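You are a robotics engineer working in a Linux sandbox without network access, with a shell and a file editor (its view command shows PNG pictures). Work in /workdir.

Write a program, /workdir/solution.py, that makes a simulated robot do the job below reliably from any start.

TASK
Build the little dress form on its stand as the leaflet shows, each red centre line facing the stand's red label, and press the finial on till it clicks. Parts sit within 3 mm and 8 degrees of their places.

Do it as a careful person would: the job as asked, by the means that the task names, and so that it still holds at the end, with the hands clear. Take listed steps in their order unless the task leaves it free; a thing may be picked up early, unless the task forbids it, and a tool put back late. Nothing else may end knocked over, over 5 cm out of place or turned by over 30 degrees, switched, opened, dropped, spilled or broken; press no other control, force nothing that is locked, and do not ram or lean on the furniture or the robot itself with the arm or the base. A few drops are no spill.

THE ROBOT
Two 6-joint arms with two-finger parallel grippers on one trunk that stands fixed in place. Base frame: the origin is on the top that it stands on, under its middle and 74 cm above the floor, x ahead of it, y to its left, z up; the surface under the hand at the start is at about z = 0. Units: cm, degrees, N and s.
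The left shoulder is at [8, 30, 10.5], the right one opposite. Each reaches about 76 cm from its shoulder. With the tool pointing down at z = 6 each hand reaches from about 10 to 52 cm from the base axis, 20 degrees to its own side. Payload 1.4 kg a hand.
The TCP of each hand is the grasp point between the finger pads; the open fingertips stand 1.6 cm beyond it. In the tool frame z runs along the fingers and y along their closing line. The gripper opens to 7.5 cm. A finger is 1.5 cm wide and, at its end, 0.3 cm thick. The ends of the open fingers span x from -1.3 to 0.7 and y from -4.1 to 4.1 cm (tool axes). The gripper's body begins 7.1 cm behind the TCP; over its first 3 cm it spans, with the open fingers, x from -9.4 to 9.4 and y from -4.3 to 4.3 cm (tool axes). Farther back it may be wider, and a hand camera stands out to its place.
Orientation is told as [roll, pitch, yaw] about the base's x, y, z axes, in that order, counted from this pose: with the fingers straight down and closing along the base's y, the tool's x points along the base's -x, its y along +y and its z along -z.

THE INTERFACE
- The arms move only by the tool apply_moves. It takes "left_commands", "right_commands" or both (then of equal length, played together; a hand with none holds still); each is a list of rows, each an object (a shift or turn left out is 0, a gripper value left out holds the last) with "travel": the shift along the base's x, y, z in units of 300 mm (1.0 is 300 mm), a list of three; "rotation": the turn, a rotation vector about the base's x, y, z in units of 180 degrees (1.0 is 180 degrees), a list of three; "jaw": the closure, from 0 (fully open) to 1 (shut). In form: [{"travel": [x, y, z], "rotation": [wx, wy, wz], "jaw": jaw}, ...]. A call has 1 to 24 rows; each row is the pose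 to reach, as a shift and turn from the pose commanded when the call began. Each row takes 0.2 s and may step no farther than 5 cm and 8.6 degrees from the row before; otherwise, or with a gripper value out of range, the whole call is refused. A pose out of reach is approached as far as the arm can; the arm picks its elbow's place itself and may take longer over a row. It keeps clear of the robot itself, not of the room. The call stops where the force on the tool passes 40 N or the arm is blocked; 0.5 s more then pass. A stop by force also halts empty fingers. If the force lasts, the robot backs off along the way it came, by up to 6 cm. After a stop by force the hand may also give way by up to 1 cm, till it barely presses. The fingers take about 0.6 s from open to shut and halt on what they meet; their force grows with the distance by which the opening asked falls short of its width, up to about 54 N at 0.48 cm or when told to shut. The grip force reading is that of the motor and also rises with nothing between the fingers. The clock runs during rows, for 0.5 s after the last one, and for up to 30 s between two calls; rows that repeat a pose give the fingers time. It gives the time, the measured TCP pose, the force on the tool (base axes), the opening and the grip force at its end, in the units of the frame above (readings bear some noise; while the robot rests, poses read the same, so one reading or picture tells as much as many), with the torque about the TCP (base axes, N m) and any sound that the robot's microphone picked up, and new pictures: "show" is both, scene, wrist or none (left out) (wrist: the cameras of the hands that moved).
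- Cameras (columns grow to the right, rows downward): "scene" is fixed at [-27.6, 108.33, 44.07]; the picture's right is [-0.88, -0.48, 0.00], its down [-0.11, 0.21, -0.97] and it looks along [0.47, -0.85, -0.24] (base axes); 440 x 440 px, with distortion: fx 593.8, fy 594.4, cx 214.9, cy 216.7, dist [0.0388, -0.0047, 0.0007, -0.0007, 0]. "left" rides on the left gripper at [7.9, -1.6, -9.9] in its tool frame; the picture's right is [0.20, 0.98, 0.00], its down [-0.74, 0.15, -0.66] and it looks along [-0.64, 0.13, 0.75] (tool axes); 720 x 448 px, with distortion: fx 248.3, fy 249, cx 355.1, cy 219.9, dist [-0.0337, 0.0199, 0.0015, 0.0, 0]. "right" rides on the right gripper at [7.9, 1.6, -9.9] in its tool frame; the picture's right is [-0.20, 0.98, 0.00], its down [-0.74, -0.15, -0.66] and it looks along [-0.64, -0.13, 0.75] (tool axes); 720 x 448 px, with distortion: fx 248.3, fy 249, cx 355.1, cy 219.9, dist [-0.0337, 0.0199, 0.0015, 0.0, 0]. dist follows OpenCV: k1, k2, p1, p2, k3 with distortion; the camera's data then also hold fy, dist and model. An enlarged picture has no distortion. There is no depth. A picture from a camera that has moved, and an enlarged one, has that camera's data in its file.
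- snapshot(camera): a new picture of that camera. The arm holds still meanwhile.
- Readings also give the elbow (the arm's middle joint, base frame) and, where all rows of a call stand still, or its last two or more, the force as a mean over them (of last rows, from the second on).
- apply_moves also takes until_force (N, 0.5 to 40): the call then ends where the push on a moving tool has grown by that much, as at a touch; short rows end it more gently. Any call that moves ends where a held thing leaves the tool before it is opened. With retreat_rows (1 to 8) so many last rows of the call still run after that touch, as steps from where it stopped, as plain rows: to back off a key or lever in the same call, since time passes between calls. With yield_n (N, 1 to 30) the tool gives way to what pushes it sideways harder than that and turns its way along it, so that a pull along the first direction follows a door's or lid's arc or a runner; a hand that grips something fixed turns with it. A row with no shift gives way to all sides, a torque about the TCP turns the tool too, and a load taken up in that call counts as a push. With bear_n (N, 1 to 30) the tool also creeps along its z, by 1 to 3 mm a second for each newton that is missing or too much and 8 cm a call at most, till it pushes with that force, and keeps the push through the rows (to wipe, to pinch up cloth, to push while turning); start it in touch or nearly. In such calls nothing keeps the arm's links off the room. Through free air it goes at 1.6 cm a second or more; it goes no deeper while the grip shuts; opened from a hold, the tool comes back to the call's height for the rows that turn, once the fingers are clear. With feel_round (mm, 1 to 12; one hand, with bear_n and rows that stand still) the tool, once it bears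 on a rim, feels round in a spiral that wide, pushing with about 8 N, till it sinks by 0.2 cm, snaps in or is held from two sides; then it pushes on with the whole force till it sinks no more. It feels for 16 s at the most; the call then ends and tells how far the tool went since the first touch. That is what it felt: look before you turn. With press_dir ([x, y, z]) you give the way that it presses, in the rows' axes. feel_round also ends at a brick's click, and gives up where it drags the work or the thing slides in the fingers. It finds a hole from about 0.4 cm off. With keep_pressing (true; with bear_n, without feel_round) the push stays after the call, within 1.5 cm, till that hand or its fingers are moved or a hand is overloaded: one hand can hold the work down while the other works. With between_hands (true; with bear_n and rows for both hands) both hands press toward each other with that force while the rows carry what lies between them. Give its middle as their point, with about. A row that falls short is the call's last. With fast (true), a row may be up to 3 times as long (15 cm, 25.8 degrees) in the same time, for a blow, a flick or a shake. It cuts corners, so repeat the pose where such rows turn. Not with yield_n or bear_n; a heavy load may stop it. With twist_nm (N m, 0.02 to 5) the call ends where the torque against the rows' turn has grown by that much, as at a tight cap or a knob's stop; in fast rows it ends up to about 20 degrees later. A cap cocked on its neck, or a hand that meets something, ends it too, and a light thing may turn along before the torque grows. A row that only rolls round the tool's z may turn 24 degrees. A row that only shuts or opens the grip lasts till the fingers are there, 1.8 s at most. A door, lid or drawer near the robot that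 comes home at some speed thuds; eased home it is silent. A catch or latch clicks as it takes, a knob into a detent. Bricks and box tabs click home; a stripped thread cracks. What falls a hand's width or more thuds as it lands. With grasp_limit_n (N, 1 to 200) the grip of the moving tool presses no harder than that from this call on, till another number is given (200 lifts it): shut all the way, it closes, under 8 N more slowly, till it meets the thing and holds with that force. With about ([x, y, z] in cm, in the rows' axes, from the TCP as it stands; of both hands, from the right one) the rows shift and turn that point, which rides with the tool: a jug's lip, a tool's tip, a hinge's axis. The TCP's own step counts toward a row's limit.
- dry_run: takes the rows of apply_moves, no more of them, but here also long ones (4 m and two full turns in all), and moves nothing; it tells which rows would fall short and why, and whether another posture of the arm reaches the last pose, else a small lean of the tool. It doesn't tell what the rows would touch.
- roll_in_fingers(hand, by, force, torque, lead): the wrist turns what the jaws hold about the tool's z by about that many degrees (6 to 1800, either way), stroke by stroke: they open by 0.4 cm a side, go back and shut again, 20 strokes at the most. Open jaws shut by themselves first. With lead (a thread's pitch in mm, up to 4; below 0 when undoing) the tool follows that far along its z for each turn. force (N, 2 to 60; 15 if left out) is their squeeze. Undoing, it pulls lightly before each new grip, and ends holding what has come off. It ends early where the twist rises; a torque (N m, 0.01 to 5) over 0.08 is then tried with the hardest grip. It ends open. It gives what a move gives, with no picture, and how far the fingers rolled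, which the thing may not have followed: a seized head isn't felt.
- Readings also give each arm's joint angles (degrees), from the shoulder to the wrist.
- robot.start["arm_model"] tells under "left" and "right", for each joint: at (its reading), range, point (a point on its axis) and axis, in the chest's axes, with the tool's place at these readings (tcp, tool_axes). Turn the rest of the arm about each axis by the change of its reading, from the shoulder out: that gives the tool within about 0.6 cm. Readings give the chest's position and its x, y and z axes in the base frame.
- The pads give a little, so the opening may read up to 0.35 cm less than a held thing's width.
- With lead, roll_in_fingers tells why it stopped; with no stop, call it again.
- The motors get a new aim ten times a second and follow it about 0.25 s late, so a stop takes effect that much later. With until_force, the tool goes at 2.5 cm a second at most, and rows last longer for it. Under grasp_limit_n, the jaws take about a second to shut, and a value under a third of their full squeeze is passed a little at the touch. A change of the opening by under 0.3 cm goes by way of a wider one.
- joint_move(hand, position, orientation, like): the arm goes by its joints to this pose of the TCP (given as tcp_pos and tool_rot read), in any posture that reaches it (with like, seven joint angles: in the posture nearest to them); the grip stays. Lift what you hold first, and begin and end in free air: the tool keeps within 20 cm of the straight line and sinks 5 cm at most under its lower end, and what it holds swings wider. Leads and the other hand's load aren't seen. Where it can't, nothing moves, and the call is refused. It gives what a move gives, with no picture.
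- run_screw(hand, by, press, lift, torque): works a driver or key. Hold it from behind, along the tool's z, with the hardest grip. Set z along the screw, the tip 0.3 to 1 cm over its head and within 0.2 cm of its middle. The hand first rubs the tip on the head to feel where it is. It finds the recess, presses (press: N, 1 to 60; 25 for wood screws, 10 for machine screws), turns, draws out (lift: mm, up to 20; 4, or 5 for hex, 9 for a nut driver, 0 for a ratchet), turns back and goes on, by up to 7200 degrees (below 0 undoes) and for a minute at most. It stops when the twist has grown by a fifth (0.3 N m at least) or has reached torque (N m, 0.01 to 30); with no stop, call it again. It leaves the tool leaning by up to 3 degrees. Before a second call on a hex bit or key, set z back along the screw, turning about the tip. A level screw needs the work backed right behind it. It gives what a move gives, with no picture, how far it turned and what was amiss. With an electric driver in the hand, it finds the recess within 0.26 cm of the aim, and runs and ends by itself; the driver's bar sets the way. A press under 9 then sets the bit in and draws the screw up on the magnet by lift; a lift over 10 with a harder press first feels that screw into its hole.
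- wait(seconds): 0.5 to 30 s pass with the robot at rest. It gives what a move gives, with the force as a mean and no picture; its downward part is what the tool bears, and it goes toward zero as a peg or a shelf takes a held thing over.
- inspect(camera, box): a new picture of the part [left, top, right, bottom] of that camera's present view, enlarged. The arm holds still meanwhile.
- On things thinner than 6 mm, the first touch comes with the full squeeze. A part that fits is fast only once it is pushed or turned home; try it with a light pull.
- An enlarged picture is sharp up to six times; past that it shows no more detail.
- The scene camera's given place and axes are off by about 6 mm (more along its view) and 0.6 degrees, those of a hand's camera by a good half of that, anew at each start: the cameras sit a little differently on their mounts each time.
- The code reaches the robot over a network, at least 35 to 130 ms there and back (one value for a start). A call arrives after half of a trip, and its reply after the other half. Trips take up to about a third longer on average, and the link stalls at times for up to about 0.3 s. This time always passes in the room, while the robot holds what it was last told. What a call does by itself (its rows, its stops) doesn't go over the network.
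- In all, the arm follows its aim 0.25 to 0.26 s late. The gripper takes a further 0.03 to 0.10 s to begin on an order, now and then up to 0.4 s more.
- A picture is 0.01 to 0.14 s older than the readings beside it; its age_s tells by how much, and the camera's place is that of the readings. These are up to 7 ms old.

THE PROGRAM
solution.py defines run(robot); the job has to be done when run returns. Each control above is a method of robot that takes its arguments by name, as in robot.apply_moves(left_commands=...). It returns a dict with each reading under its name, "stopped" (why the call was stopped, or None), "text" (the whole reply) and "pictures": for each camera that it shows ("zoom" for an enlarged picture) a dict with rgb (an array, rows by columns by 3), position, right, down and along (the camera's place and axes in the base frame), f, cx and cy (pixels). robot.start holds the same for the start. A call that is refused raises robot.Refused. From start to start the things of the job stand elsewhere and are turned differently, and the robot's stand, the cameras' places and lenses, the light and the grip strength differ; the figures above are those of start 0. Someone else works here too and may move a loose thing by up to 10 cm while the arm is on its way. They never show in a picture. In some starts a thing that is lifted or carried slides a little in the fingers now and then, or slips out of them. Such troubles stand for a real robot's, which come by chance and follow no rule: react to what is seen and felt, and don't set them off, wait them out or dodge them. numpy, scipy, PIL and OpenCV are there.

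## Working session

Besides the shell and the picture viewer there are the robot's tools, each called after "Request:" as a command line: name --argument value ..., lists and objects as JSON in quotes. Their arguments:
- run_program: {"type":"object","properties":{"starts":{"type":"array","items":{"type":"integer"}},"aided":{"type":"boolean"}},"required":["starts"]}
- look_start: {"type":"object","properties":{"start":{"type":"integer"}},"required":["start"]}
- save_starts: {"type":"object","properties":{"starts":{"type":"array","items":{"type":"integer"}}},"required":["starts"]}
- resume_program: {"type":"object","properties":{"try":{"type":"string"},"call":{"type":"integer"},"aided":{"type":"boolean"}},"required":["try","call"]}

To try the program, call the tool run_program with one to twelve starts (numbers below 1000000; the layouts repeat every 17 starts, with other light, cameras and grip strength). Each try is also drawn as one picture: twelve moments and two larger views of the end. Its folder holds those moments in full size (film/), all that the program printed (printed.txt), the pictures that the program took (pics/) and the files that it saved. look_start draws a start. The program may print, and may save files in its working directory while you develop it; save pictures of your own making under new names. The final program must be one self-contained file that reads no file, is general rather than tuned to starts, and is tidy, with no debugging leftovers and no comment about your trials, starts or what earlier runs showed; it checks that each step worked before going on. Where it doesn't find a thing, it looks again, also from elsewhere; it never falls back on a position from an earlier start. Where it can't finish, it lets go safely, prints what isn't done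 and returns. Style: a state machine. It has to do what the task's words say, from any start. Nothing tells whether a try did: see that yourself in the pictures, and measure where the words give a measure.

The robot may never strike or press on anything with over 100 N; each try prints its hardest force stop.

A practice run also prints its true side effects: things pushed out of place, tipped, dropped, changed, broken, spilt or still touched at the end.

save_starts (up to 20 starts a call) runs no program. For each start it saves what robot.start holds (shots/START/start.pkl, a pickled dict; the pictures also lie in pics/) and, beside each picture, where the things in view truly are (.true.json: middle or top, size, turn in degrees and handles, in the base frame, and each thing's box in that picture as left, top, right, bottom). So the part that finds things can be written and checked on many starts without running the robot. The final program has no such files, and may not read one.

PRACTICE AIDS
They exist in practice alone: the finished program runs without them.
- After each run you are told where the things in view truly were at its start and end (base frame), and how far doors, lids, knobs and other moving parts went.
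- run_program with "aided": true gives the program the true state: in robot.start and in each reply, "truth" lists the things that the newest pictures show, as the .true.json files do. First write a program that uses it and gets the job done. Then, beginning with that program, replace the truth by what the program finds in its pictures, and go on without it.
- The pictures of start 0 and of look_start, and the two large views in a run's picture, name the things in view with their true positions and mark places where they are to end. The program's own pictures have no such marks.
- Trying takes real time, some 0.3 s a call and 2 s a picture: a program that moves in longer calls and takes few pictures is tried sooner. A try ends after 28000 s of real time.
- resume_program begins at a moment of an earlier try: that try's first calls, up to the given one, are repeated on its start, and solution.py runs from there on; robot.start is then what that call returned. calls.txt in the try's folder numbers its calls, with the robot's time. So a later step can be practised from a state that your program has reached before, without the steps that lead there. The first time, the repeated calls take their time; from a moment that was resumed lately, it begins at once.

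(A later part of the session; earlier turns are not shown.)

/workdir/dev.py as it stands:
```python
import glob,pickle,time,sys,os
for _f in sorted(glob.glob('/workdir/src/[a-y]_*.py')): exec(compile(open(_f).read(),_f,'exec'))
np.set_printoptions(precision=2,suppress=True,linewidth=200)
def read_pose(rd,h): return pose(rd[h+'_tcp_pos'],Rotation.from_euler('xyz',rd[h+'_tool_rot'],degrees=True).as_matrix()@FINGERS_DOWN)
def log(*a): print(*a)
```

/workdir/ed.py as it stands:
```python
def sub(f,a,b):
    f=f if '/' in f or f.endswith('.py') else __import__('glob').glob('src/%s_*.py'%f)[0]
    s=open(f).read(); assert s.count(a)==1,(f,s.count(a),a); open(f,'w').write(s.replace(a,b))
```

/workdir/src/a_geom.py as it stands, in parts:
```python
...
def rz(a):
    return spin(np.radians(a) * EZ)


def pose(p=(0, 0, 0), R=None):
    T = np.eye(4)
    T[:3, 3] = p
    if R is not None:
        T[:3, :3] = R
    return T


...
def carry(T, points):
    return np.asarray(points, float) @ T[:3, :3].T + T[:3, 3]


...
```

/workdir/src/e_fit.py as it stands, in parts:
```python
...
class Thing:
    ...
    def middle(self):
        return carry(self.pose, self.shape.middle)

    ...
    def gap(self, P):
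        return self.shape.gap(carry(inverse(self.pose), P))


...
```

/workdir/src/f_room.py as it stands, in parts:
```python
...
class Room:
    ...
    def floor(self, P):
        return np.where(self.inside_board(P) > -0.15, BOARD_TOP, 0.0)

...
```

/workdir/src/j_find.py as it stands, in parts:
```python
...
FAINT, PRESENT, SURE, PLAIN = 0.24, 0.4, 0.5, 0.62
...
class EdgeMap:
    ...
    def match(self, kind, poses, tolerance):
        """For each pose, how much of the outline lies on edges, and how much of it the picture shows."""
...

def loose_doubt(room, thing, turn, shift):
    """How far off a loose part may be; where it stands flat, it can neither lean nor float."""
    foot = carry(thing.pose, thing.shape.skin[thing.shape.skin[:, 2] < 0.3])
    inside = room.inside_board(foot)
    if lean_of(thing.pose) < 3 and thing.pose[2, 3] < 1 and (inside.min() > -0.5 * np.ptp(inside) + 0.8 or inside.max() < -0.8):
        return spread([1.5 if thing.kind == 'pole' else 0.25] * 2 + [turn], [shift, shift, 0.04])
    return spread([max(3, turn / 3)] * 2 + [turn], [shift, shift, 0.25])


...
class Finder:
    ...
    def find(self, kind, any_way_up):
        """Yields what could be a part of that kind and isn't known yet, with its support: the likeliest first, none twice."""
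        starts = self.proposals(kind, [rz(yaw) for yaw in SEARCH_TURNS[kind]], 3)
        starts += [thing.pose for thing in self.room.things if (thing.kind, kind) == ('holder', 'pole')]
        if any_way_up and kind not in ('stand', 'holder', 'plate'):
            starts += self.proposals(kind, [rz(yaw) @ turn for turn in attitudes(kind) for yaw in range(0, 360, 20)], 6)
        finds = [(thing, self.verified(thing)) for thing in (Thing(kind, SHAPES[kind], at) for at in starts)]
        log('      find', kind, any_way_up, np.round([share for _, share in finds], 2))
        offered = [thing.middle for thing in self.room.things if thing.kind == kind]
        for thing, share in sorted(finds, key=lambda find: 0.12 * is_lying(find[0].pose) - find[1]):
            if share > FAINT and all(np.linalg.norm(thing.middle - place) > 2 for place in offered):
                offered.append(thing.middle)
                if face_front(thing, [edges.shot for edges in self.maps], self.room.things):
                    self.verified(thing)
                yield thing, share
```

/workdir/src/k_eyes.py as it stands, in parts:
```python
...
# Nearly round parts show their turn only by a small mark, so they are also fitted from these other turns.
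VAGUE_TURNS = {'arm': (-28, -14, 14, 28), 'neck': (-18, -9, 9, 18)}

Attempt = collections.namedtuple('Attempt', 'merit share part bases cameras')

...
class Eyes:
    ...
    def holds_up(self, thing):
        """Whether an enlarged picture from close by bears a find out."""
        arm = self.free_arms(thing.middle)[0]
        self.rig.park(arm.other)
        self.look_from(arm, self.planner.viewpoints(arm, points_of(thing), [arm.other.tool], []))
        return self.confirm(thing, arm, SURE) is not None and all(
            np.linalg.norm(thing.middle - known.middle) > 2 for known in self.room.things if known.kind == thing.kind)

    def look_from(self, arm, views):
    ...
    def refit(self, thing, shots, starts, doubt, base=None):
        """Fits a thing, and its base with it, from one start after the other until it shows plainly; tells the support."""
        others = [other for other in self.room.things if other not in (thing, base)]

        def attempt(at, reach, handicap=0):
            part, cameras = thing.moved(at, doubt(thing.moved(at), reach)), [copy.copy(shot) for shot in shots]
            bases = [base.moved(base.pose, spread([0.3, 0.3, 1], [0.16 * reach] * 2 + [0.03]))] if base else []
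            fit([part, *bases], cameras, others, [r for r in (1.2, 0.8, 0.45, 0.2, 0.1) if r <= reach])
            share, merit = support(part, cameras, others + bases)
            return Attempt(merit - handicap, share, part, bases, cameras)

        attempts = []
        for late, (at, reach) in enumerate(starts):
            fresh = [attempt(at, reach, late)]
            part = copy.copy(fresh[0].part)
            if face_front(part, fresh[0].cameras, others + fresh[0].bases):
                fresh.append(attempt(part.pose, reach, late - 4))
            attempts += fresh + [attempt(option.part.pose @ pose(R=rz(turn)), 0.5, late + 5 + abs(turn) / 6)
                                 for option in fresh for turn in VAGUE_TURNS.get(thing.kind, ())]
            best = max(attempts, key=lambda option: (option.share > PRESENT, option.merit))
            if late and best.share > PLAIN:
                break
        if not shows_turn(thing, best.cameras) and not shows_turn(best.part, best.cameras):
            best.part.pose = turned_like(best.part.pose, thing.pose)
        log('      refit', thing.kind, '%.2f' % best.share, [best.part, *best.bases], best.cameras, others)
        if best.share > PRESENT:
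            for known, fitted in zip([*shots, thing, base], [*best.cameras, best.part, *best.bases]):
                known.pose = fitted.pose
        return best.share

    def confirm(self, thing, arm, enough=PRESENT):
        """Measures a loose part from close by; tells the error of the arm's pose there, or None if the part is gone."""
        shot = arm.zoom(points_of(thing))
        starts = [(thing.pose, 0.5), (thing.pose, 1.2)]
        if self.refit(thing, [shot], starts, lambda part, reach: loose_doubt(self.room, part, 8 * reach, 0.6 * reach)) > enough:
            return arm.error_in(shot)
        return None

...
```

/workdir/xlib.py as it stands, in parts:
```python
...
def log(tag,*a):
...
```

View /tmp/m1.png

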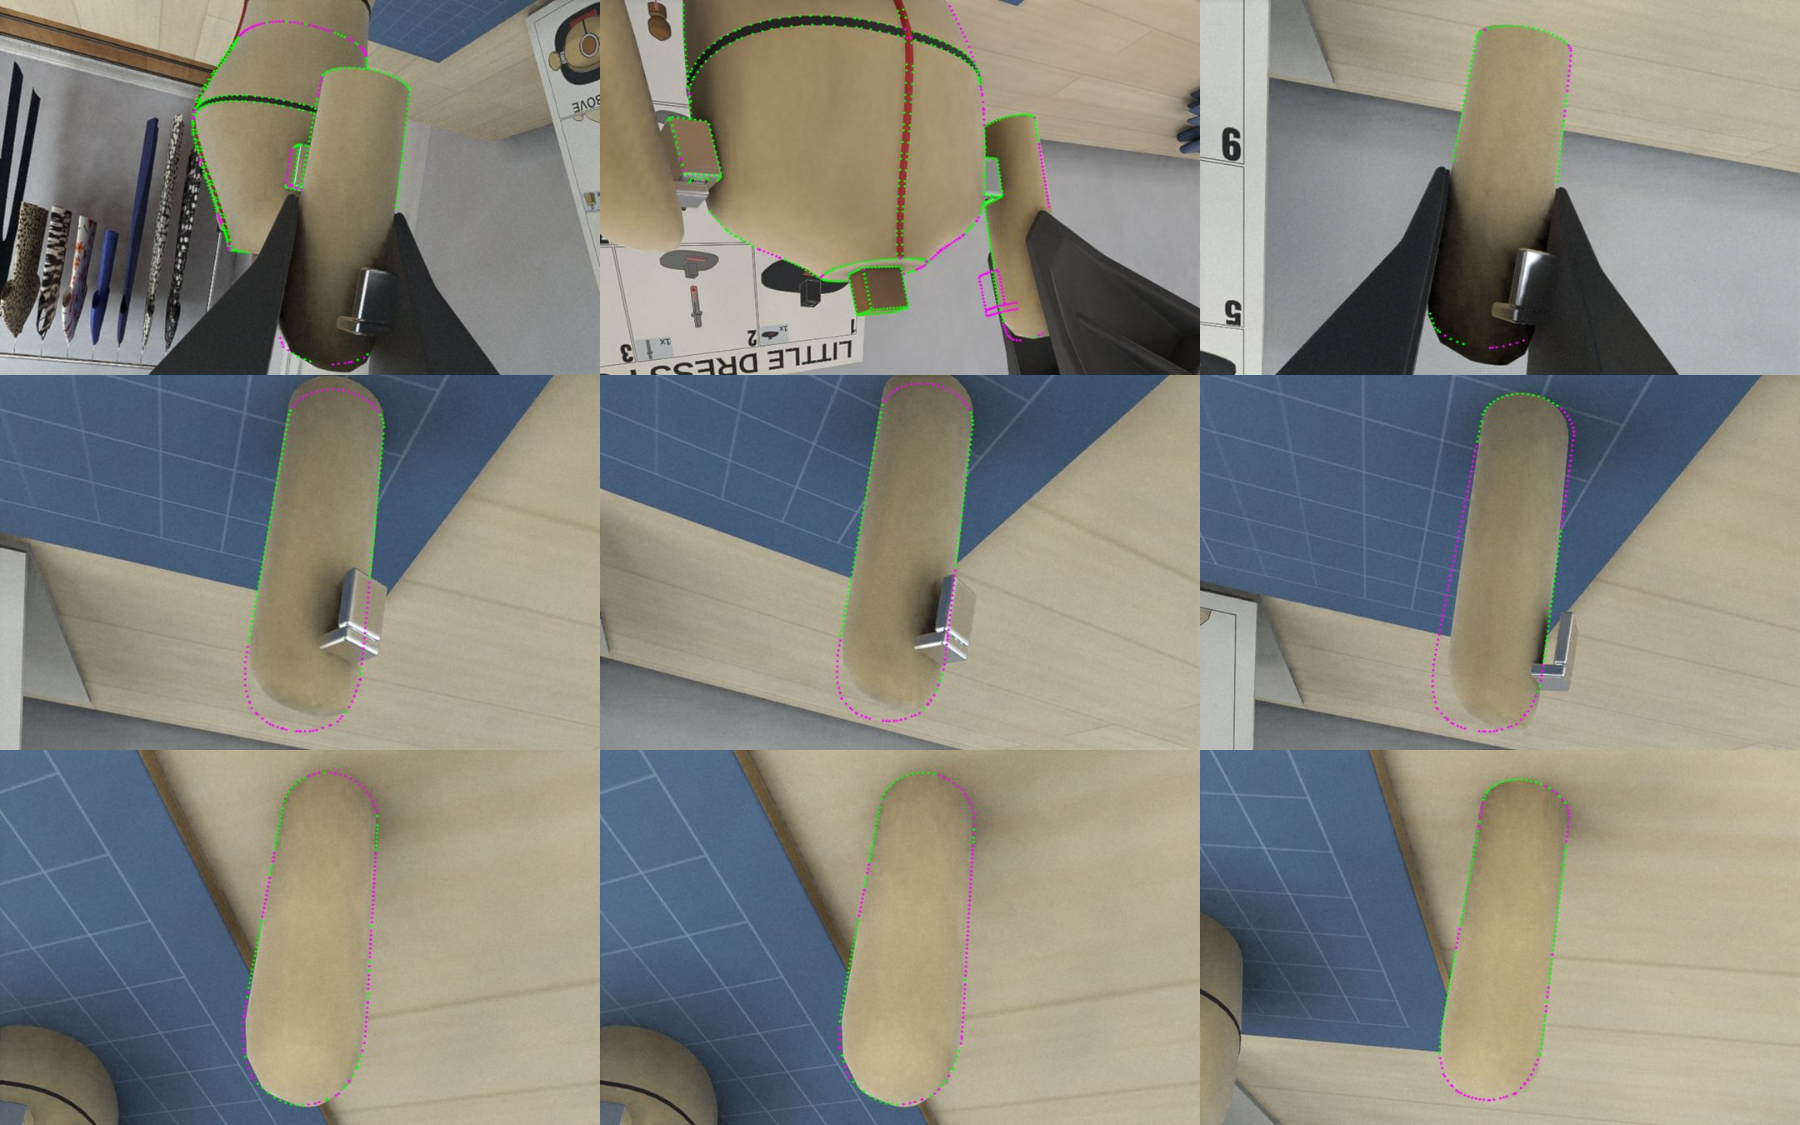

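```bash
cd /workdir; cat src/e_fit.py; cat replay.py; cat bench.py | head -70; cat src/i_scout.py
```

```text
# ---------------------------------------------------------------- fitting outlines to pictures

def spread(turn, shift):
    """Covariance of a pose from standard deviations in degrees and cm."""
    return np.diag(np.r_[np.radians(np.broadcast_to(turn, 3)), np.broadcast_to(shift, 3)] ** 2)


class Thing:
    """A shape at a pose that is known to within a covariance."""

    def __init__(self, kind, shape, at, doubt=None):
        self.kind, self.shape, self.pose, self.doubt = kind, shape, at, doubt

    @property
    def middle(self):
        return carry(self.pose, self.shape.middle)

    def moved(self, at, doubt=None):
        return Thing(self.kind, self.shape, at, doubt)

    def hides(self, P, eye):
        back = inverse(self.pose)
        return self.shape.hides(carry(back, P), carry(back, eye))

    def gap(self, P):
        return self.shape.gap(carry(inverse(self.pose), P))


class Balls:
    """Spheres that stand for the robot's links and mast."""

    def __init__(self, balls):
        self.centres, self.radii = balls[:, :3], balls[:, 3] - 1.0

    def hides(self, P, eye):
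        length = np.linalg.norm(P - eye, axis=1)[:, None]
        along = (P - eye) @ (self.centres - eye).T / length
        aside = ((self.centres - eye) ** 2).sum(1) - along ** 2
        return ((along > 0) & (along < length) & (aside < self.radii ** 2)).any(1)


class Shot:
    """A picture, the pose of its camera, and what of the robot stood in the way: its own hand and other screens."""

    def __init__(self, lens, at, doubt, hand=None, screens=()):
        self.lens, self.pose, self.doubt = lens, at, doubt
        self.hand, self.screens = hand, list(screens)
        self.motors, self.located = None, False

    @property
    def eye(self):
        return self.pose[:3, 3]

    def project(self, P):
        C = (P - self.eye) @ self.pose[:3, :3]
        return np.where(C[..., 2:] > 1.0, self.lens.pixels(C), -1e4)

    def sees(self, P, others=()):
        seen = self.lens.shows(self.project(P), 4)
        for screen in [*([self.hand.moved(self.pose @ self.hand.pose)] if self.hand else []), *self.screens, *others]:
            if seen.any():
                seen[seen] = ~screen.hides(P[seen], self.eye)
        return seen

    def outline(self, thing, others=()):
        P, N, paint, rim = thing.shape.outline(carry(inverse(thing.pose), self.eye))
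        P, N = carry(thing.pose, P), N @ thing.pose[:3, :3].T
        seen = self.sees(P, [other for other in others if other is not thing])
        return P[seen], N[seen], paint[seen], rim[seen]


class Trace:
    """The edges that a picture shows near the outline of one thing."""

    def __init__(self, shot, thing, outline, reach):
        self.shot, self.thing = shot, thing
        self.P, self.N, self.paint, self.rim = outline
        uv = shot.project(self.P)
        across = (shot.project(self.P + 0.01 * self.N) - uv) / 0.01
        scale = np.linalg.norm(across, axis=1)
        across /= scale[:, None]
        step = 1 if reach * np.median(scale) < 18 else 2 if reach * np.median(scale) < 40 else 4
        half = int(np.clip(reach * np.median(scale) / step, 2, 20)) + 3
        line = uv[:, None] + (np.arange(-half, half + 1) * step)[:, None] * across[:, None]
        aside = (across[:, ::-1] * [-1, 1])[:, None] * 1.5 * step
        before, middle, after = (sample(shot.lens.tones(0.8 * step), line + k * aside) for k in (-1, 0, 1))
        strength = self.strength((before + middle + after) / 3, np.abs(after - before).mean(-1) / 3)
        left, peak, right = strength[:, :-2], strength[:, 1:-1], strength[:, 2:]
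        best = np.argsort(-np.where((peak >= left) & (peak > right), peak, -1), axis=1)[:, :3]
        left, peak, right = (np.take_along_axis(a, best, 1) for a in (left, peak, right))
        nudge = np.clip(0.5 * (left - right) / np.minimum(left + right - 2 * peak, -1e-6), -0.5, 0.5)
        self.pixel = step / scale
        self.offsets = (best + nudge - (half - 3)) * self.pixel[:, None]
        self.weights = np.where((peak >= left) & (peak > right), peak.clip(0) ** 2 / (peak ** 2 + 0.03 ** 2), 0)
        self.weights *= 0.6 + 0.4 * peak.clip(1e-6) / peak[:, :1].clip(1e-6)

    def strength(self, profile, lengthwise):
        """How much each step of a profile looks like the edge of that paint."""
        slope = (profile[:, 3:-1] - profile[:, 1:-3]) / 2
        light = slope.mean(-1)
        general = np.sqrt(light ** 2 + (slope[..., 0] - slope[..., 2]) ** 2 + 2 * (slope[..., 0] - slope[..., 1]) ** 2)
        warmth = profile[:, :-4, 0] - profile[:, :-4, 2]
        warm = (self.rim & (self.paint <= WOOD))[:, None]
        general *= np.where(warm, np.clip((warmth - 0.08) / 0.12, 0, 1), 1)
        paint = self.paint[:, None]
        strength = np.select([paint == RED, paint == BLACK, paint == SHINY],
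                             [1.5 * (slope[..., 1] - slope[..., 0]), light * self.rim[:, None],
                              np.where(light < 0, 1, 0.25) * general], general)
        return strength - 0.7 * lengthwise[:, 2:-2]

    def slopes(self, about):
        return np.c_[np.cross(self.P - about.pose[:3, 3], self.N), self.N]

    def pull(self, moved, width):
        """Where the edges draw each point, and how surely."""
        width = np.maximum(width, 0.8 * self.pixel)[:, None]
        w = self.weights / (1 + ((self.offsets - moved[:, None]) / width) ** 2) ** 3
        total = w.sum(1)
        return (w * self.offsets).sum(1) / (total + 1e-9), total / (total + 0.15) / (0.04 ** 2 + self.pixel ** 2)

    def support(self):
        """For each point, how clearly an edge lies right there."""
        return (self.weights * (np.abs(self.offsets) < np.maximum(0.05, 1.1 * self.pixel)[:, None])).max(1)


def trace_all(things, shots, others, reach):
    outlines = ((shot, thing, shot.outline(thing, [*things, *others])) for shot in shots for thing in things)
    return [Trace(*item, reach) for item in outlines if len(item[2][0]) >= 8]


def fit(things, shots, others=(), reaches=(0.5, 0.2, 0.1), cameras=True):
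    """Moves things, and within their doubt the cameras, until the outlines lie on the pictures' edges."""
    nodes = list(things) + (list(shots) if cameras else [])
    slot = {id(node): slice(6 * i, 6 * i + 6) for i, node in enumerate(nodes)}
    starts = [node.pose for node in nodes]
    prior = np.zeros((6 * len(nodes),) * 2)
    for node in nodes:
        prior[slot[id(node)], slot[id(node)]] = np.linalg.inv(node.doubt)
    H, traces = prior, []
    for reach in reaches:
        traces = trace_all(things, shots, others, reach)
        if not traces:
            break
        blocks = []
        for trace in traces:
            J = np.zeros((len(trace.P), len(prior)))
            J[:, slot[id(trace.thing)]] = trace.slopes(trace.thing)
            if cameras:
                J[:, slot[id(trace.shot)]] = -trace.slopes(trace.shot)
            blocks.append(J)
        J = np.concatenate(blocks)
        back = prior @ np.concatenate([difference(start, node.pose) for start, node in zip(starts, nodes)])
        step = np.zeros(len(prior))
        for width in reach * np.array([1.2, 1, 0.8, 0.65, 0.5, 0.4, 0.3, 0.3]):
            goal, weight = map(np.concatenate, zip(*(trace.pull(block @ step, width) for trace, block in zip(traces, blocks))))
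            H = (J.T * weight) @ J + prior
            step = np.linalg.solve(H, (J.T * weight) @ goal + back)
        for node in nodes:
            node.pose = nudged(node.pose, step[slot[id(node)]])
    covariance = np.linalg.inv(H)
    for thing in things:
        thing.doubt = covariance[slot[id(thing)], slot[id(thing)]]


def support(thing, shots, others=()):
    """The share of the thing's outline that the pictures bear out, and a score in which marks count more than cloth."""
    traces = trace_all([thing], shots, others, 0.1)
    values = np.concatenate([[], *(trace.support() for trace in traces)])
    paint = np.concatenate([[], *(trace.paint for trace in traces)])
    return values.sum() / max(40, len(values)), (values - 0.45) @ np.where(paint == CLOTH, 0.3, 1)
exec(open('/workdir/dev.py').read())
exec(open('/workdir/xlib.py').read())
import json
class Stop(BaseException): pass
class Replay:
    class Refused(Exception): pass
    def __init__(self,run,n,end=10**9,loose=False):
        self.run,self.n,self.end,self.loose=run,n,end,loose
        self.calls=pickle.load(open(run+'/calls.pkl','rb'))
        files=sorted((f for f in os.listdir(run+'/pics') if f.endswith('.png') and not f.startswith('000')),key=lambda f:int(f.split('_')[0]))
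        shots=[c[0] for c in self.calls if c[1] in('snapshot','inspect')]
        self.files=dict(zip(shots[::-1],files[::-1])); self.by={c[0]:c for c in self.calls}
        self.start=dict(self.calls[0][3])
        if os.path.exists(run+'/start.pkl'): self.start=pickle.load(open(run+'/start.pkl','rb'))
    def picture(self,f):
        d=json.load(open(self.run+'/pics/'+f[:-4]+'.json')); d['rgb']=cv2.imread(self.run+'/pics/'+f)[...,::-1].copy(); return d
    def __getattr__(self,name):
        def g(**k):
            self.n+=1
            if self.n>self.end or self.n not in self.by: raise Stop('end')
            if self.by[self.n][1]!=name:
                if name=='apply_moves' and self.loose: self.n-=1; return {}
                while self.loose and self.by[self.n][1] in('apply_moves','wait') and self.by[self.n][1]!=name:
                    JOB[0].rig.readings.update(self.by[self.n][3]); self.n+=1
                if self.by[self.n][1]!=name: raise Stop('diverged at %d: %s vs %s'%(self.n,name,self.by[self.n][1]))
            rep=dict(self.by[self.n][3])
            if self.n in self.files:
                f=self.files[self.n]; rep['pictures']={f[:-4].split('_')[1]:self.picture(f)}
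            return rep
        return g
def replay(run,n,end,before=None,loose=True):
    run='/workdir/runs/'+run; os.makedirs('/tmp/rp',exist_ok=True); os.chdir('/tmp/rp')
    path=sorted(glob.glob(run+'/state_%04d_*.pkl'%n))[-1]; r=Replay(run,n,end,loose); job=load(path,r); JOB[0]=job
    if before: before(job)
    try: job.run(State[path[:-4].split('_',3)[-1]])
    except Stop as s: print('STOP',s)
    return job
if __name__=='__main__': replay(sys.argv[1],int(sys.argv[2]),int(sys.argv[3]))
exec(open('/workdir/dev.py').read())
exec(open('/workdir/xlib.py').read())
import json
PICS=False
CAST={}
def cast_of(run,arm):
    if (run,arm.hand) not in CAST:
        r=run.replace('021','020'); d=json.load(open('/workdir/runs/%s/pics/000_%s.json'%(r,arm.hand))); d['rgb']=cv2.imread('/workdir/runs/%s/pics/000_%s.png'%(r,arm.hand))[...,::-1].copy()
        a=Arm.__new__(Arm); a.hand=arm.hand; a.rig=type('R',(),dict(readings={arm.hand+'_finger_gap':7.5})); a.model=arm.model
        CAST[run,arm.hand]=a.colour_cast(Lens(d))
    return CAST[run,arm.hand]
class Dummy: n=0
def case(f):
    job,obj,tb=load(f,Dummy()); JOB[0]=job; TRUEBOARD[:]=tb; tag=f.split('_')[-2]; run='_'.join(os.path.basename(f).split('_')[:2])
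    shots=[obj[2]] if tag=='confirm' else obj[1]
    for s in shots:
        if np.ndim(s.lens.cast)==0: s.lens.cast=cast_of(run,job.rig.arms[s.hand.shape.key[0]])
    return job,obj,tag,shots
def err(thing):
    job=JOB[0]; c=[t for t in job.rig.readings.get('truth') or [] if tkind(t)==thing.kind]
    if not c: return np.full(4,np.nan)
    T=pose(TRUEBOARD[0])@inverse(job.room.board)@thing.pose; P=carry(T,thing.shape.skin); m=(P.max(0)+P.min(0))/2 if is_lying(T) else carry(T,thing.shape.middle)
    t=min(c,key=lambda t:np.linalg.norm(t['centre']-m)); per=dict(pole=90,cage=180,plate=1e-3,finial=1e-3).get(thing.kind,360)
    return np.r_[m-t['centre'],np.nan if is_lying(T) else (yaw_of(T)-t['yaw']+per/2)%per-per/2]
LAST=[None]
def log(tag,*a):
    if tag.strip()=='refit': LAST[0]=a
def evaluate(f,turn=0):
    job,obj,tag,shots=case(f); t=time.process_time()
    R=pose(R=rz(turn))
    if tag=='confirm':
        thing,arm,shot=obj; arm.zoom=lambda p:shot; thing.pose=thing.pose@R; job.eyes.confirm(thing,arm)
    elif tag=='load':
        arm,shots,reach,base=obj; arm.load.pose=arm.load.pose@R; job.eyes.measure_load(arm,shots,base)
    else:
        job.parts[obj[0]].pose=job.parts[obj[0]].pose@R; job.offset_seen(*obj)
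    kind,s,trial,cams,others=LAST[0]
    return float(s),err(trial[0]),err(trial[1]) if len(trial)>1 else np.full(4,np.nan),time.process_time()-t
def show_case(out):
    kind,s,trial,cams,others=LAST[0]; im=np.hstack([overlay(z,trial,others) for z in cams])
    if out: cv2.imwrite(out,im)
    return im
def files(*kinds): return [f for f in sorted(glob.glob('/workdir/bench/*.pkl')) if (not kinds or f[:-4].split('_')[-1] in kinds) and not ('022_start29' in f and int(f.split('_')[-3])>890)]
def _ev(a): return evaluate(*a)
def table(fs,turn=0,bad=3.5):
    from multiprocessing import Pool
    with Pool(2) as p: res=p.map(_ev,[(f,turn) for f in fs])
    by=collections.defaultdict(list)
    for f,r in zip(fs,res):
        by[tuple(f[:-4].split('_')[-2:])].append(r)
        if abs(r[1][3])>bad or np.abs(r[1][:3]).max()>.33 or r[0]<.5: print('  !',os.path.basename(f),r[0],r[1])
    for k,v in sorted(by.items()):
        E=np.array([r[1] for r in v]); B=np.array([r[2] for r in v]); rms=lambda x:np.sqrt(np.nanmean(x**2,0)) if np.isfinite(x).any() else 0
        print(k,len(v),'support %.3f'%np.mean([r[0] for r in v]),'rms',np.round(rms(E),3),'rel',np.round(rms(E-B),3),'t %.2f'%np.mean([r[3] for r in v]))
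    return res
if __name__=='__main__':
    import warnings; warnings.simplefilter('ignore'); np.set_printoptions(precision=3)
    table(files(*sys.argv[2:]),float(sys.argv[1]))

# ---------------------------------------------------------------- looking round

def lookout(hand, turn):
    return pose([28, SIDE[hand] * 25, 21], aim(SIDE[hand] * (turn - 50), 28))


def find_board(shots):
    """A rough pose of the board, from where the pictures show blue; None if there is too little."""
    x, y = np.mgrid[-10:80, -75:76]
    cells = np.c_[x.ravel(), y.ravel(), np.full(x.size, BOARD_TOP)]
    votes = np.zeros(len(cells), 'f4')
    for shot in shots:
        seen = shot.sees(cells) & (np.linalg.norm(cells - shot.eye, axis=1) < 60)
        votes[seen] += np.where(sample(blue_in(shot.lens), shot.project(cells[seen])), 1, -1)
    around = np.stack(np.mgrid[-44:45, -44:45], -1)
    best = (400, None)
    for yaw in range(-44, 45, 2):
        outside = (np.abs(around @ rz(yaw)[:2, :2]) - BOARD_HALF).max(-1)
        kernel = np.clip(-outside, -1, 1) * (outside < 4)
        score = cv2.filter2D(np.sign(votes).reshape(x.shape), -1, kernel, borderType=cv2.BORDER_CONSTANT)
        if score.max() > best[0]:
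            best = (score.max(), pose(cells[score.argmax()] * [1, 1, 0], rz(yaw)))
    return best[1]


class Scout:
    """Takes pictures of a region of the table, each from where it adds most to those there are."""

    def __init__(self, planner, centre, radius, shots=()):
        self.planner, self.room, self.shots = planner, planner.room, list(shots)
        self.cells = self.room.table_cells(centre, radius, min(4.0, radius / 6)) + EZ
        self.seen = np.zeros((len(self.cells), 6))
        self.tried = {hand: [] for hand in HANDS}
        for shot in self.shots:
            self.count(shot)

    def worth(self, eye):
        """How well a camera there would show each cell, and from which side."""
        rays = eye - self.cells
        distance = np.linalg.norm(rays, axis=-1)
        side = (np.arctan2(rays[..., 1], rays[..., 0]) * 3 / np.pi % 6).astype(int) % 6
        return np.minimum(33 / distance, 1) ** 3 * np.clip(3 * rays[..., 2] / distance - 1, 0, 1), side

    def count(self, shot):
        worth, side = self.worth(shot.eye)
        self.seen[np.arange(len(side)), side] += worth * shot.sees(self.cells, self.room.things)

    def gain(self, eye, seen):
        worth, side = self.worth(eye)
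        need = np.exp(-0.7 * self.seen.sum(1, keepdims=True) - self.seen)
        return (worth * seen * need[np.arange(len(need)), side]).mean(-1)

    def options(self, arm):
        """Tool poses, the most promising first."""
        places = itertools.product(range(2, 43, 8), SIDE[arm.hand] * np.arange(-4, 53, 8), (17, 23))
        turns = [aim(heading, tilt) for heading in range(-180, 180, 20) for tilt in (5, 20, 35)]
        poses = np.array([pose(place, turn) for place in places for turn in turns])
        most_strain, margin = (1.2, TRAVEL_MARGIN + 1) if len(arm.model.sightings) > 3 else (0.4, 3.9)
        poses = poses[strain(arm, poses) < most_strain]
        cameras = poses @ arm.model.eye
        C = (self.cells - cameras[:, None, :3, 3]) @ cameras[:, :3, :3]
        slope = C[..., :2] / np.maximum(C[..., 2:], 0.01)
        free = (np.abs(slope) < [1.35, 0.85]).all(-1) & ((slope[..., 1] < -0.05) | (np.abs(slope[..., 0]) > 0.85))
        gains = self.gain(cameras[:, None, :3, 3], free)
        other, found = arm.other.posture(arm.other.tool), []
        for i in np.argsort(-gains)[:300]:
            if sum(gain > 0.9 * gains[i] for gain, _ in found) >= 4:
                break
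            if (all(sum(apart(poses[i], T)) > 12 for T in self.tried[arm.hand])
                    and self.planner.is_clear(arm, poses[i], arm.gap, margin, other, above=OVER_PARTS + 2)):
                shot = arm.shot_of(arm.anchor.lens, cameras[i], None)
                shot.screens[1] = Balls(np.r_[MAST, other.balls, arm.posture(poses[i]).balls[:2]])
                found.append((self.gain(shot.eye, shot.sees(self.cells, self.room.things)), i))
        return [poses[i] for _, i in sorted(found, reverse=True)[:4]]

    def look(self, arm):
        """One more picture, from where the arm can show most; None if it gets nowhere."""
        for T in self.options(arm):
            self.tried[arm.hand].append(T)
            if arm.travel(T, 1):
                self.planner.rig.pause()
                self.shots.append(arm.snapshot())
                self.count(self.shots[-1])
                return self.shots[-1]
        return None
```

```bash
cd /workdir && export OMP_NUM_THREADS=1; ls bench/*arm.pkl | wc -l; (time timeout 250 python bench.py 0 arm) 2>&1 | tail -22 | cut -c1-200
cat > /tmp/p3.py <<'EOF'
from ed import sub
sub('k','''VAGUE_TURNS = {'arm': (-28, -14, 14, 28), 'neck': (-18, -9, 9, 18)}
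''','''VAGUE_TURNS = {'arm': (-28, -14, 14, 28), 'neck': (-18, -9, 9, 18)}
WIDE_TURNS = {'arm': tuple(range(-48, -313, -24))}
''')
sub('k','''            attempts += fresh + [attempt(option.part.pose @ pose(R=rz(turn)), 0.5, late + 5 + abs(turn) / 6)
                                 for option in fresh for turn in VAGUE_TURNS.get(thing.kind, ())]
''','''            turns = VAGUE_TURNS.get(thing.kind, ()) + WIDE_TURNS.get(thing.kind, ()) * (late == 0)
            attempts += fresh + [attempt(option.part.pose @ pose(R=rz(turn)), 0.5, late + 5 + min(8, abs(turn) / 6))
                                 for option in fresh for turn in turns]
''')
sub('k','''        return self.confirm(thing, arm, SURE) is not None and all(
            np.linalg.norm(thing.middle - known.middle) > 2 for known in self.room.things if known.kind == thing.kind)
''','''        return self.confirm(thing, arm, SURE) is not None and is_possible(self.room, thing)
''')
sub('j','''def loose_doubt(''','''def is_possible(room, thing):
    """Whether a find is neither sunk in the table nor one with a known thing of its kind."""
    points = carry(thing.pose, thing.shape.skin)
    return (points[:, 2] - room.floor(points)).min() > -0.7 and all(
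        known.gap(thing.middle[None])[0] > 0.6 for known in room.things if known.kind == thing.kind)


def loose_doubt(''')
sub('j','''        offered = [thing.middle for thing in self.room.things if thing.kind == kind]
''','''        offered = []
''')
sub('j','''            if share > FAINT and all(np.linalg.norm(thing.middle - place) > 2 for place in offered):''','''            if share > FAINT and is_possible(self.room, thing) and all(np.linalg.norm(thing.middle - place) > 2 for place in offered):''')
EOF
PYTHONPATH=. python /tmp/p3.py; (time timeout 300 python bench.py 0 arm) 2>&1 | tail -22 | cut -c1-200
```

```text
103
  ! 019_start20_0448_confirm_arm.pkl 0.76 [ -0.026  -0.045   0.021 -17.978]
  ! 021_start22_0557_confirm_arm.pkl 0.49 [-0.017  0.04   0.046 -0.109]
  ! 022_start27_0358_confirm_arm.pkl 0.65 [ 0.152 -0.01  -0.019 14.128]
  ! 022_start27_0375_load_arm.pkl 0.72 [-0.04   0.016 -0.043 13.152]
  ! 022_start27_0381_load_arm.pkl 0.51 [ 0.036  0.025  0.021 10.584]
  ! 022_start27_0469_confirm_arm.pkl 0.79 [ 0.26  -0.23  -0.061 22.494]
  ! 022_start27_0775_seen_arm.pkl 0.89 [ 0.078  0.087 -0.029 -5.115]
  ! 022_start27_0780_seen_arm.pkl 0.66 [ 0.017  0.037 -0.008 -5.299]
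  ! 022_start29_0660_confirm_arm.pkl 0.73 [ 0.129 -0.136 -0.094  6.964]
  ! 022_start29_0874_seen_arm.pkl 0.62 [ 0.397  0.207 -0.262 -0.24 ]
('confirm', 'arm') 34 support 0.734 rms [0.101 0.109 0.05  6.409] rel 0 t 0.28
('load', 'arm') 47 support 0.798 rms [0.055 0.073 0.039 2.668] rel [0.052 0.053 0.073 2.337] t 1.01
('seen', 'arm') 16 support 0.770 rms [0.123 0.091 0.074 2.187] rel [0.152 0.079 0.081 2.28 ] t 0.99

real	0m42.875s
user	1m18.024s
sys	0m0.729s
  ! 019_start20_0448_confirm_arm.pkl 0.76 [ -0.026  -0.045   0.021 -17.978]
  ! 021_start22_0557_confirm_arm.pkl 0.49 [-0.017  0.04   0.046 -0.109]
  ! 022_start27_0358_confirm_arm.pkl 0.65 [ 0.152 -0.01  -0.019 14.128]
  ! 022_start27_0375_load_arm.pkl 0.72 [-0.04   0.016 -0.043 13.152]
  ! 022_start27_0381_load_arm.pkl 0.51 [ 0.036  0.025  0.021 10.584]
  ! 022_start27_0469_confirm_arm.pkl 0.79 [ 0.26  -0.23  -0.061 22.494]
  ! 022_start27_0775_seen_arm.pkl 0.89 [ 0.078  0.087 -0.029 -5.115]
  ! 022_start27_0780_seen_arm.pkl 0.66 [ 0.017  0.037 -0.008 -5.299]
  ! 022_start29_0660_confirm_arm.pkl 0.73 [ 0.129 -0.136 -0.094  6.964]
  ! 022_start29_0874_seen_arm.pkl 0.62 [ 0.397  0.207 -0.262 -0.24 ]
('confirm', 'arm') 34 support 0.734 rms [0.101 0.109 0.05  6.409] rel 0 t 0.50
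('load', 'arm') 47 support 0.798 rms [0.055 0.073 0.039 2.668] rel [0.052 0.053 0.073 2.337] t 1.77
('seen', 'arm') 16 support 0.770 rms [0.123 0.091 0.074 2.187] rel [0.152 0.079 0.081 2.28 ] t 1.76

real	1m12.116s
user	2m12.575s
sys	0m0.418s
```

```bash
cd /workdir && export OMP_NUM_THREADS=1; PYTHONPATH=. python - <<'EOF'
from ed import sub
sub('j','''    points = carry(thing.pose, thing.shape.skin)
    return (points[:, 2] - room.floor(points)).min() > -0.7 and all(
''','''    return carry(thing.pose, thing.shape.skin)[:, 2].min() > room.floor(thing.middle) - 0.85 and all(
''')
EOF
ls runs/031_start1009/ | grep -E "state|finder" | head -12 | tr '\n' ' '; (timeout 400 python replay.py 031_start1009 93 170 2>&1 | grep -E "refit|found|STOP|Error" | cut -c1-150 > /tmp/a.txt &) ; for a in "62 90" "843 862" "882 900"; do timeout 200 python replay.py 031_start1009 $a 2>&1 | grep -E "refit|found|STOP|Error|slid|plan"| cut -c1-150; done; sleep 20; cat /tmp/a.txt
```

```text
finder_0041.pkl finder_0104.pkl finder_0122.pkl finder_0159.pkl finder_0191.pkl finder_0214.pkl finder_0236.pkl finder_0273.pkl finder_0303.pkl finder_0327.pkl finder_0348.pkl finder_0385.pkl    plan first arm -inf None
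   plan second arm -inf left grip yaw 45 tilt 5 w 2.9 stage [21.71 38.37  0.6 ] yaw -120.0 lean 0.0
      refit 0.88 #67 arm [39.01 14.1   0.6 ] yaw 87.3 lean 0.8
   plan first arm -inf None
   plan second arm -inf left grip yaw -135 tilt 30 w 2.5 stage [21.4  -6.63  0.6 ] yaw 60.0 lean 0.0
   plan first arm -inf None
   plan second arm -inf left grip yaw -135 tilt 30 w 2.5 stage [21.4  -6.63  0.6 ] yaw 60.0 lean 0.0
STOP diverged at 80: wait vs snapshot
   plan second arm 4 left grip yaw 175 tilt 44 w 2.5 stage [46.71 38.19  0.6 ] yaw 180.0 lean 0.0
      refit 0.73 #849 arm [46.49 37.95  6.65] yaw -15.6 lean 1.8
   slid 1.88 165.1
   plan second arm 4 left grip yaw 10 tilt 46 w 2.5 stage [41.71 38.23  0.6 ] yaw 80.0 lean 0.0
   plan second arm 4 left grip yaw 10 tilt 46 w 4.7 stage [41.71 38.23  0.6 ] yaw 80.0 lean 0.0
STOP diverged at 855: wait vs snapshot
   plan second arm 4 left grip yaw -179 tilt 47 w 2.4 stage [46.71 38.19  0.6 ] yaw 180.0 lean 0.0
      refit 0.74 #888 arm [46.48 37.95  6.85] yaw -34.2 lean 2.7
   slid 1.74 147.0
   plan second arm 4 left grip yaw 35 tilt 49 w 2.4 stage [41.71 38.23  0.6 ] yaw -100.0 lean 0.0
   plan second arm 4 left grip yaw 35 tilt 49 w 4.6 stage [41.71 38.23  0.6 ] yaw -100.0 lean 0.0
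STOP diverged at 894: wait vs snapshot
      refit 0.39 #108 arm [55.22  7.14  1.54] yaw 34.6 lean 91.2
      refit 0.42 #113 arm [55.23 -1.86  1.46] yaw -59.9 lean 81.9
      refit 0.40 #128 arm [55.6   4.84  1.1 ] yaw 110.5 lean 85.1
      refit 0.32 #132 arm [55.67  8.92  1.21] yaw 174.8 lean 88.8
      refit 0.40 #137 arm [55.03 -2.51  1.64] yaw -125.8 lean 86.9
      refit 0.50 #164 arm [41.72 45.66  0.04] yaw 133.9 lean 1.4
   found first arm arm [41.72 45.66  0.04] yaw 133.9 lean 1.4
STOP diverged at 167: wait vs snapshot
```

```bash
cd /workdir && python - <<'EOF'
import glob,re
for f in sorted(glob.glob('/workdir/runs/030*/printed.txt')+glob.glob('/workdir/runs/03*/log.txt')):
    L=open(f).read().split('\n'); st=''
    for i,l in enumerate(L):
        if l.startswith('=='): st=l.split()[1]
        m=re.match(r'\s+refit (\S+) #(\d+) (\w+) .* lean (\S+)',l)
        if m and st in('SURVEY','SEARCH') and (float(m[1])<0.62) and '1009' not in f: print(f.split('/')[-2],l.strip()[:130],'ACC' if 'found' in L[i+1] else '')
EOF
for s in 1006 1007 1010; do echo "== $s"; grep -B7 -A4 "TROUBLE" runs/031_start$s/log.txt | grep -v "round\|==" | cut -c1-130; done; grep -B9 -A4 TROUBLE runs/031_start1008/log.txt | cut -c1-130
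```

```text
030_start215 refit 0.59 #43 hip [ 48.25 -12.12   0.59] yaw 120.8 lean 0.8 TRUE d[ 0.16  0.1  -0.01] yaw 121 tilt 0 (own yaw 121) ACC
030_start215 refit 0.03 #108 arm [14.94 -7.51  0.6 ] yaw 132.7 lean 87.1 TRUE d[-33.75  -4.93  -3.25] yaw 103 tilt 0 (own yaw 132) 
030_start215 refit 0.17 #122 arm [28.25 25.05  1.5 ] yaw 36.6 lean 85.7 TRUE d[ 10.15 -13.81  -2.29] yaw 40 tilt 0 (own yaw 36) 
030_start303 refit 0.32 #472 arm [ 17.45 -16.17   0.9 ] yaw 102.8 lean 92.1 TRUE d[-13.68 -16.69 -20.87] yaw -93 tilt 1 (own yaw 103) 
031_start1004 refit 0.49 #53 arm [18.3  49.82  0.86] yaw -45.1 lean 1.7 
031_start1004 refit 0.40 #58 arm [56.1   5.36  0.76] yaw 112.7 lean 114.4 
031_start1010 refit 0.60 #44 cage [23.3  38.88  0.34] yaw 18.6 lean 7.0 ACC
== 1006
      refit 0.63 #472 arm [31.18 37.63  0.62] yaw 180.0 lean 0.9
   at [ 0.   -0.09 -0.  ] [-0.4 -0.2 -0.7]
   gap 2.45 2.631949361720265
      refit 0.55 #488 arm [31.9  13.93 21.07] yaw 120.9 lean 1.8
   sight [ 1.24  3.3  31.81] base 0.71 [-1.   0.  -0.4]
   slid 0.52 31.2
TROUBLE Trouble('the second arm has slid in the fingers')
   plan second arm 4 left grip yaw 162 tilt 38 w 2.5 stage [46.37 37.7   0.6 ] yaw 180.0 lean 0.0
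== 1007
   settle [0.05 0.05 1.56] [1.3 1.2 1.6]
   settle [-0.16  0.03  1.5 ] [2.9 2.8 2.7]
   settle [ 0.09 -0.1   1.5 ] [0.5 1.4 0.3]
      refit 0.63 #394 arm [31.45  1.86 19.21] yaw -99.3 lean 1.6
   sight [0.08 1.47 9.33] base 0.77 [0.7 0.7 0.9]
   slid 0.37 9.3
TROUBLE Trouble('the first arm has slid in the fingers')
   plan first arm 4 right grip yaw -163 tilt 35 w 2.4 stage [ 41.36 -16.83   0.6 ] yaw -160.0 lean 0.0
== 1010
   push 2.16 [ 0.07 -0.03  2.62] [ 0.1  1.  -0.1]
   push 2.16 [0.05 0.03 2.49] [ 0.2 -0.4  3.3]
   push 2.16 [ 0.02 -0.01  2.45] [0.  0.7 3.7]
   push 2.16 [-0.02 -0.11  2.42] [-0.8  1.6  4.9]
   push 2.16 [ 0.   -0.08  2.41] [1.2 0.7 6.9]
      refit 0.76 #171 pole [31.73  2.44  4.49] yaw 0.6 lean 0.8
   sight [0.21 2.54 0.56] base 0.69 [ 0.  -0.1  6. ]
TROUBLE Trouble('the pole does not go in')
   plan pole 4 left grip yaw -91 tilt 11 w 0.9 FINAL [31.67  2.63  1.97] yaw 90.2 lean 0.5
--
      refit 0.78 #335 waist [ 6.63 15.46 -0.06] yaw -144.8 lean 0.1
   at [-0.02 -0.03  0.09] [0.5 0.8 4.3]
   gap 1.08 1.15
      refit 0.86 #354 waist [31.8   1.49 20.34] yaw -89.0 lean 13.3
   sight [ 1.17  5.19 13.33] base 0.78 [-1.1  1.4 -0.7]
   slid 0.51 12.5
TROUBLE Trouble('the waist has slid in the fingers')
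   plan waist 4 left grip yaw 1 tilt 18 w 1.1 stage [31.41 27.58  0.6 ] yaw 0.0 lean 0.0
== CHOOSE bust call 401 clock 598.2 real 1117 cpu 72
   plan first arm 4 right grip yaw -165 tilt 83 w 2.5 stage [ 37.28 -33.38   1.78] yaw -113.1 lean 91.1
== FETCH first arm call 401 clock 598.2 real 1118 cpu 73
      round first arm 0.98
      round neck 0.95
      refit 0.77 #407 arm [ 15.58 -16.82   1.11] yaw 166.9 lean 91.4
   at [ 0.05 -0.02 -0.06] [ 0.  -0.6  1. ]
   gap 2.32 2.477638386806097
== SET_DOWN first arm call 414 clock 625.9 real 1154 cpu 78
TROUBLE Trouble('there is no way for the right arm')
== RECOVER first arm call 414 clock 625.9 real 1167 cpu 91
== CHOOSE first arm call 415 clock 640.2 real 1185 cpu 91
   plan first arm 4 right grip yaw -165 tilt 83 w 2.3 stage [ 40.08 -35.63   1.79] yaw -172.9 lean 91.3
== SET_DOWN first arm call 415 clock 640.2 real 1188 cpu 94
```

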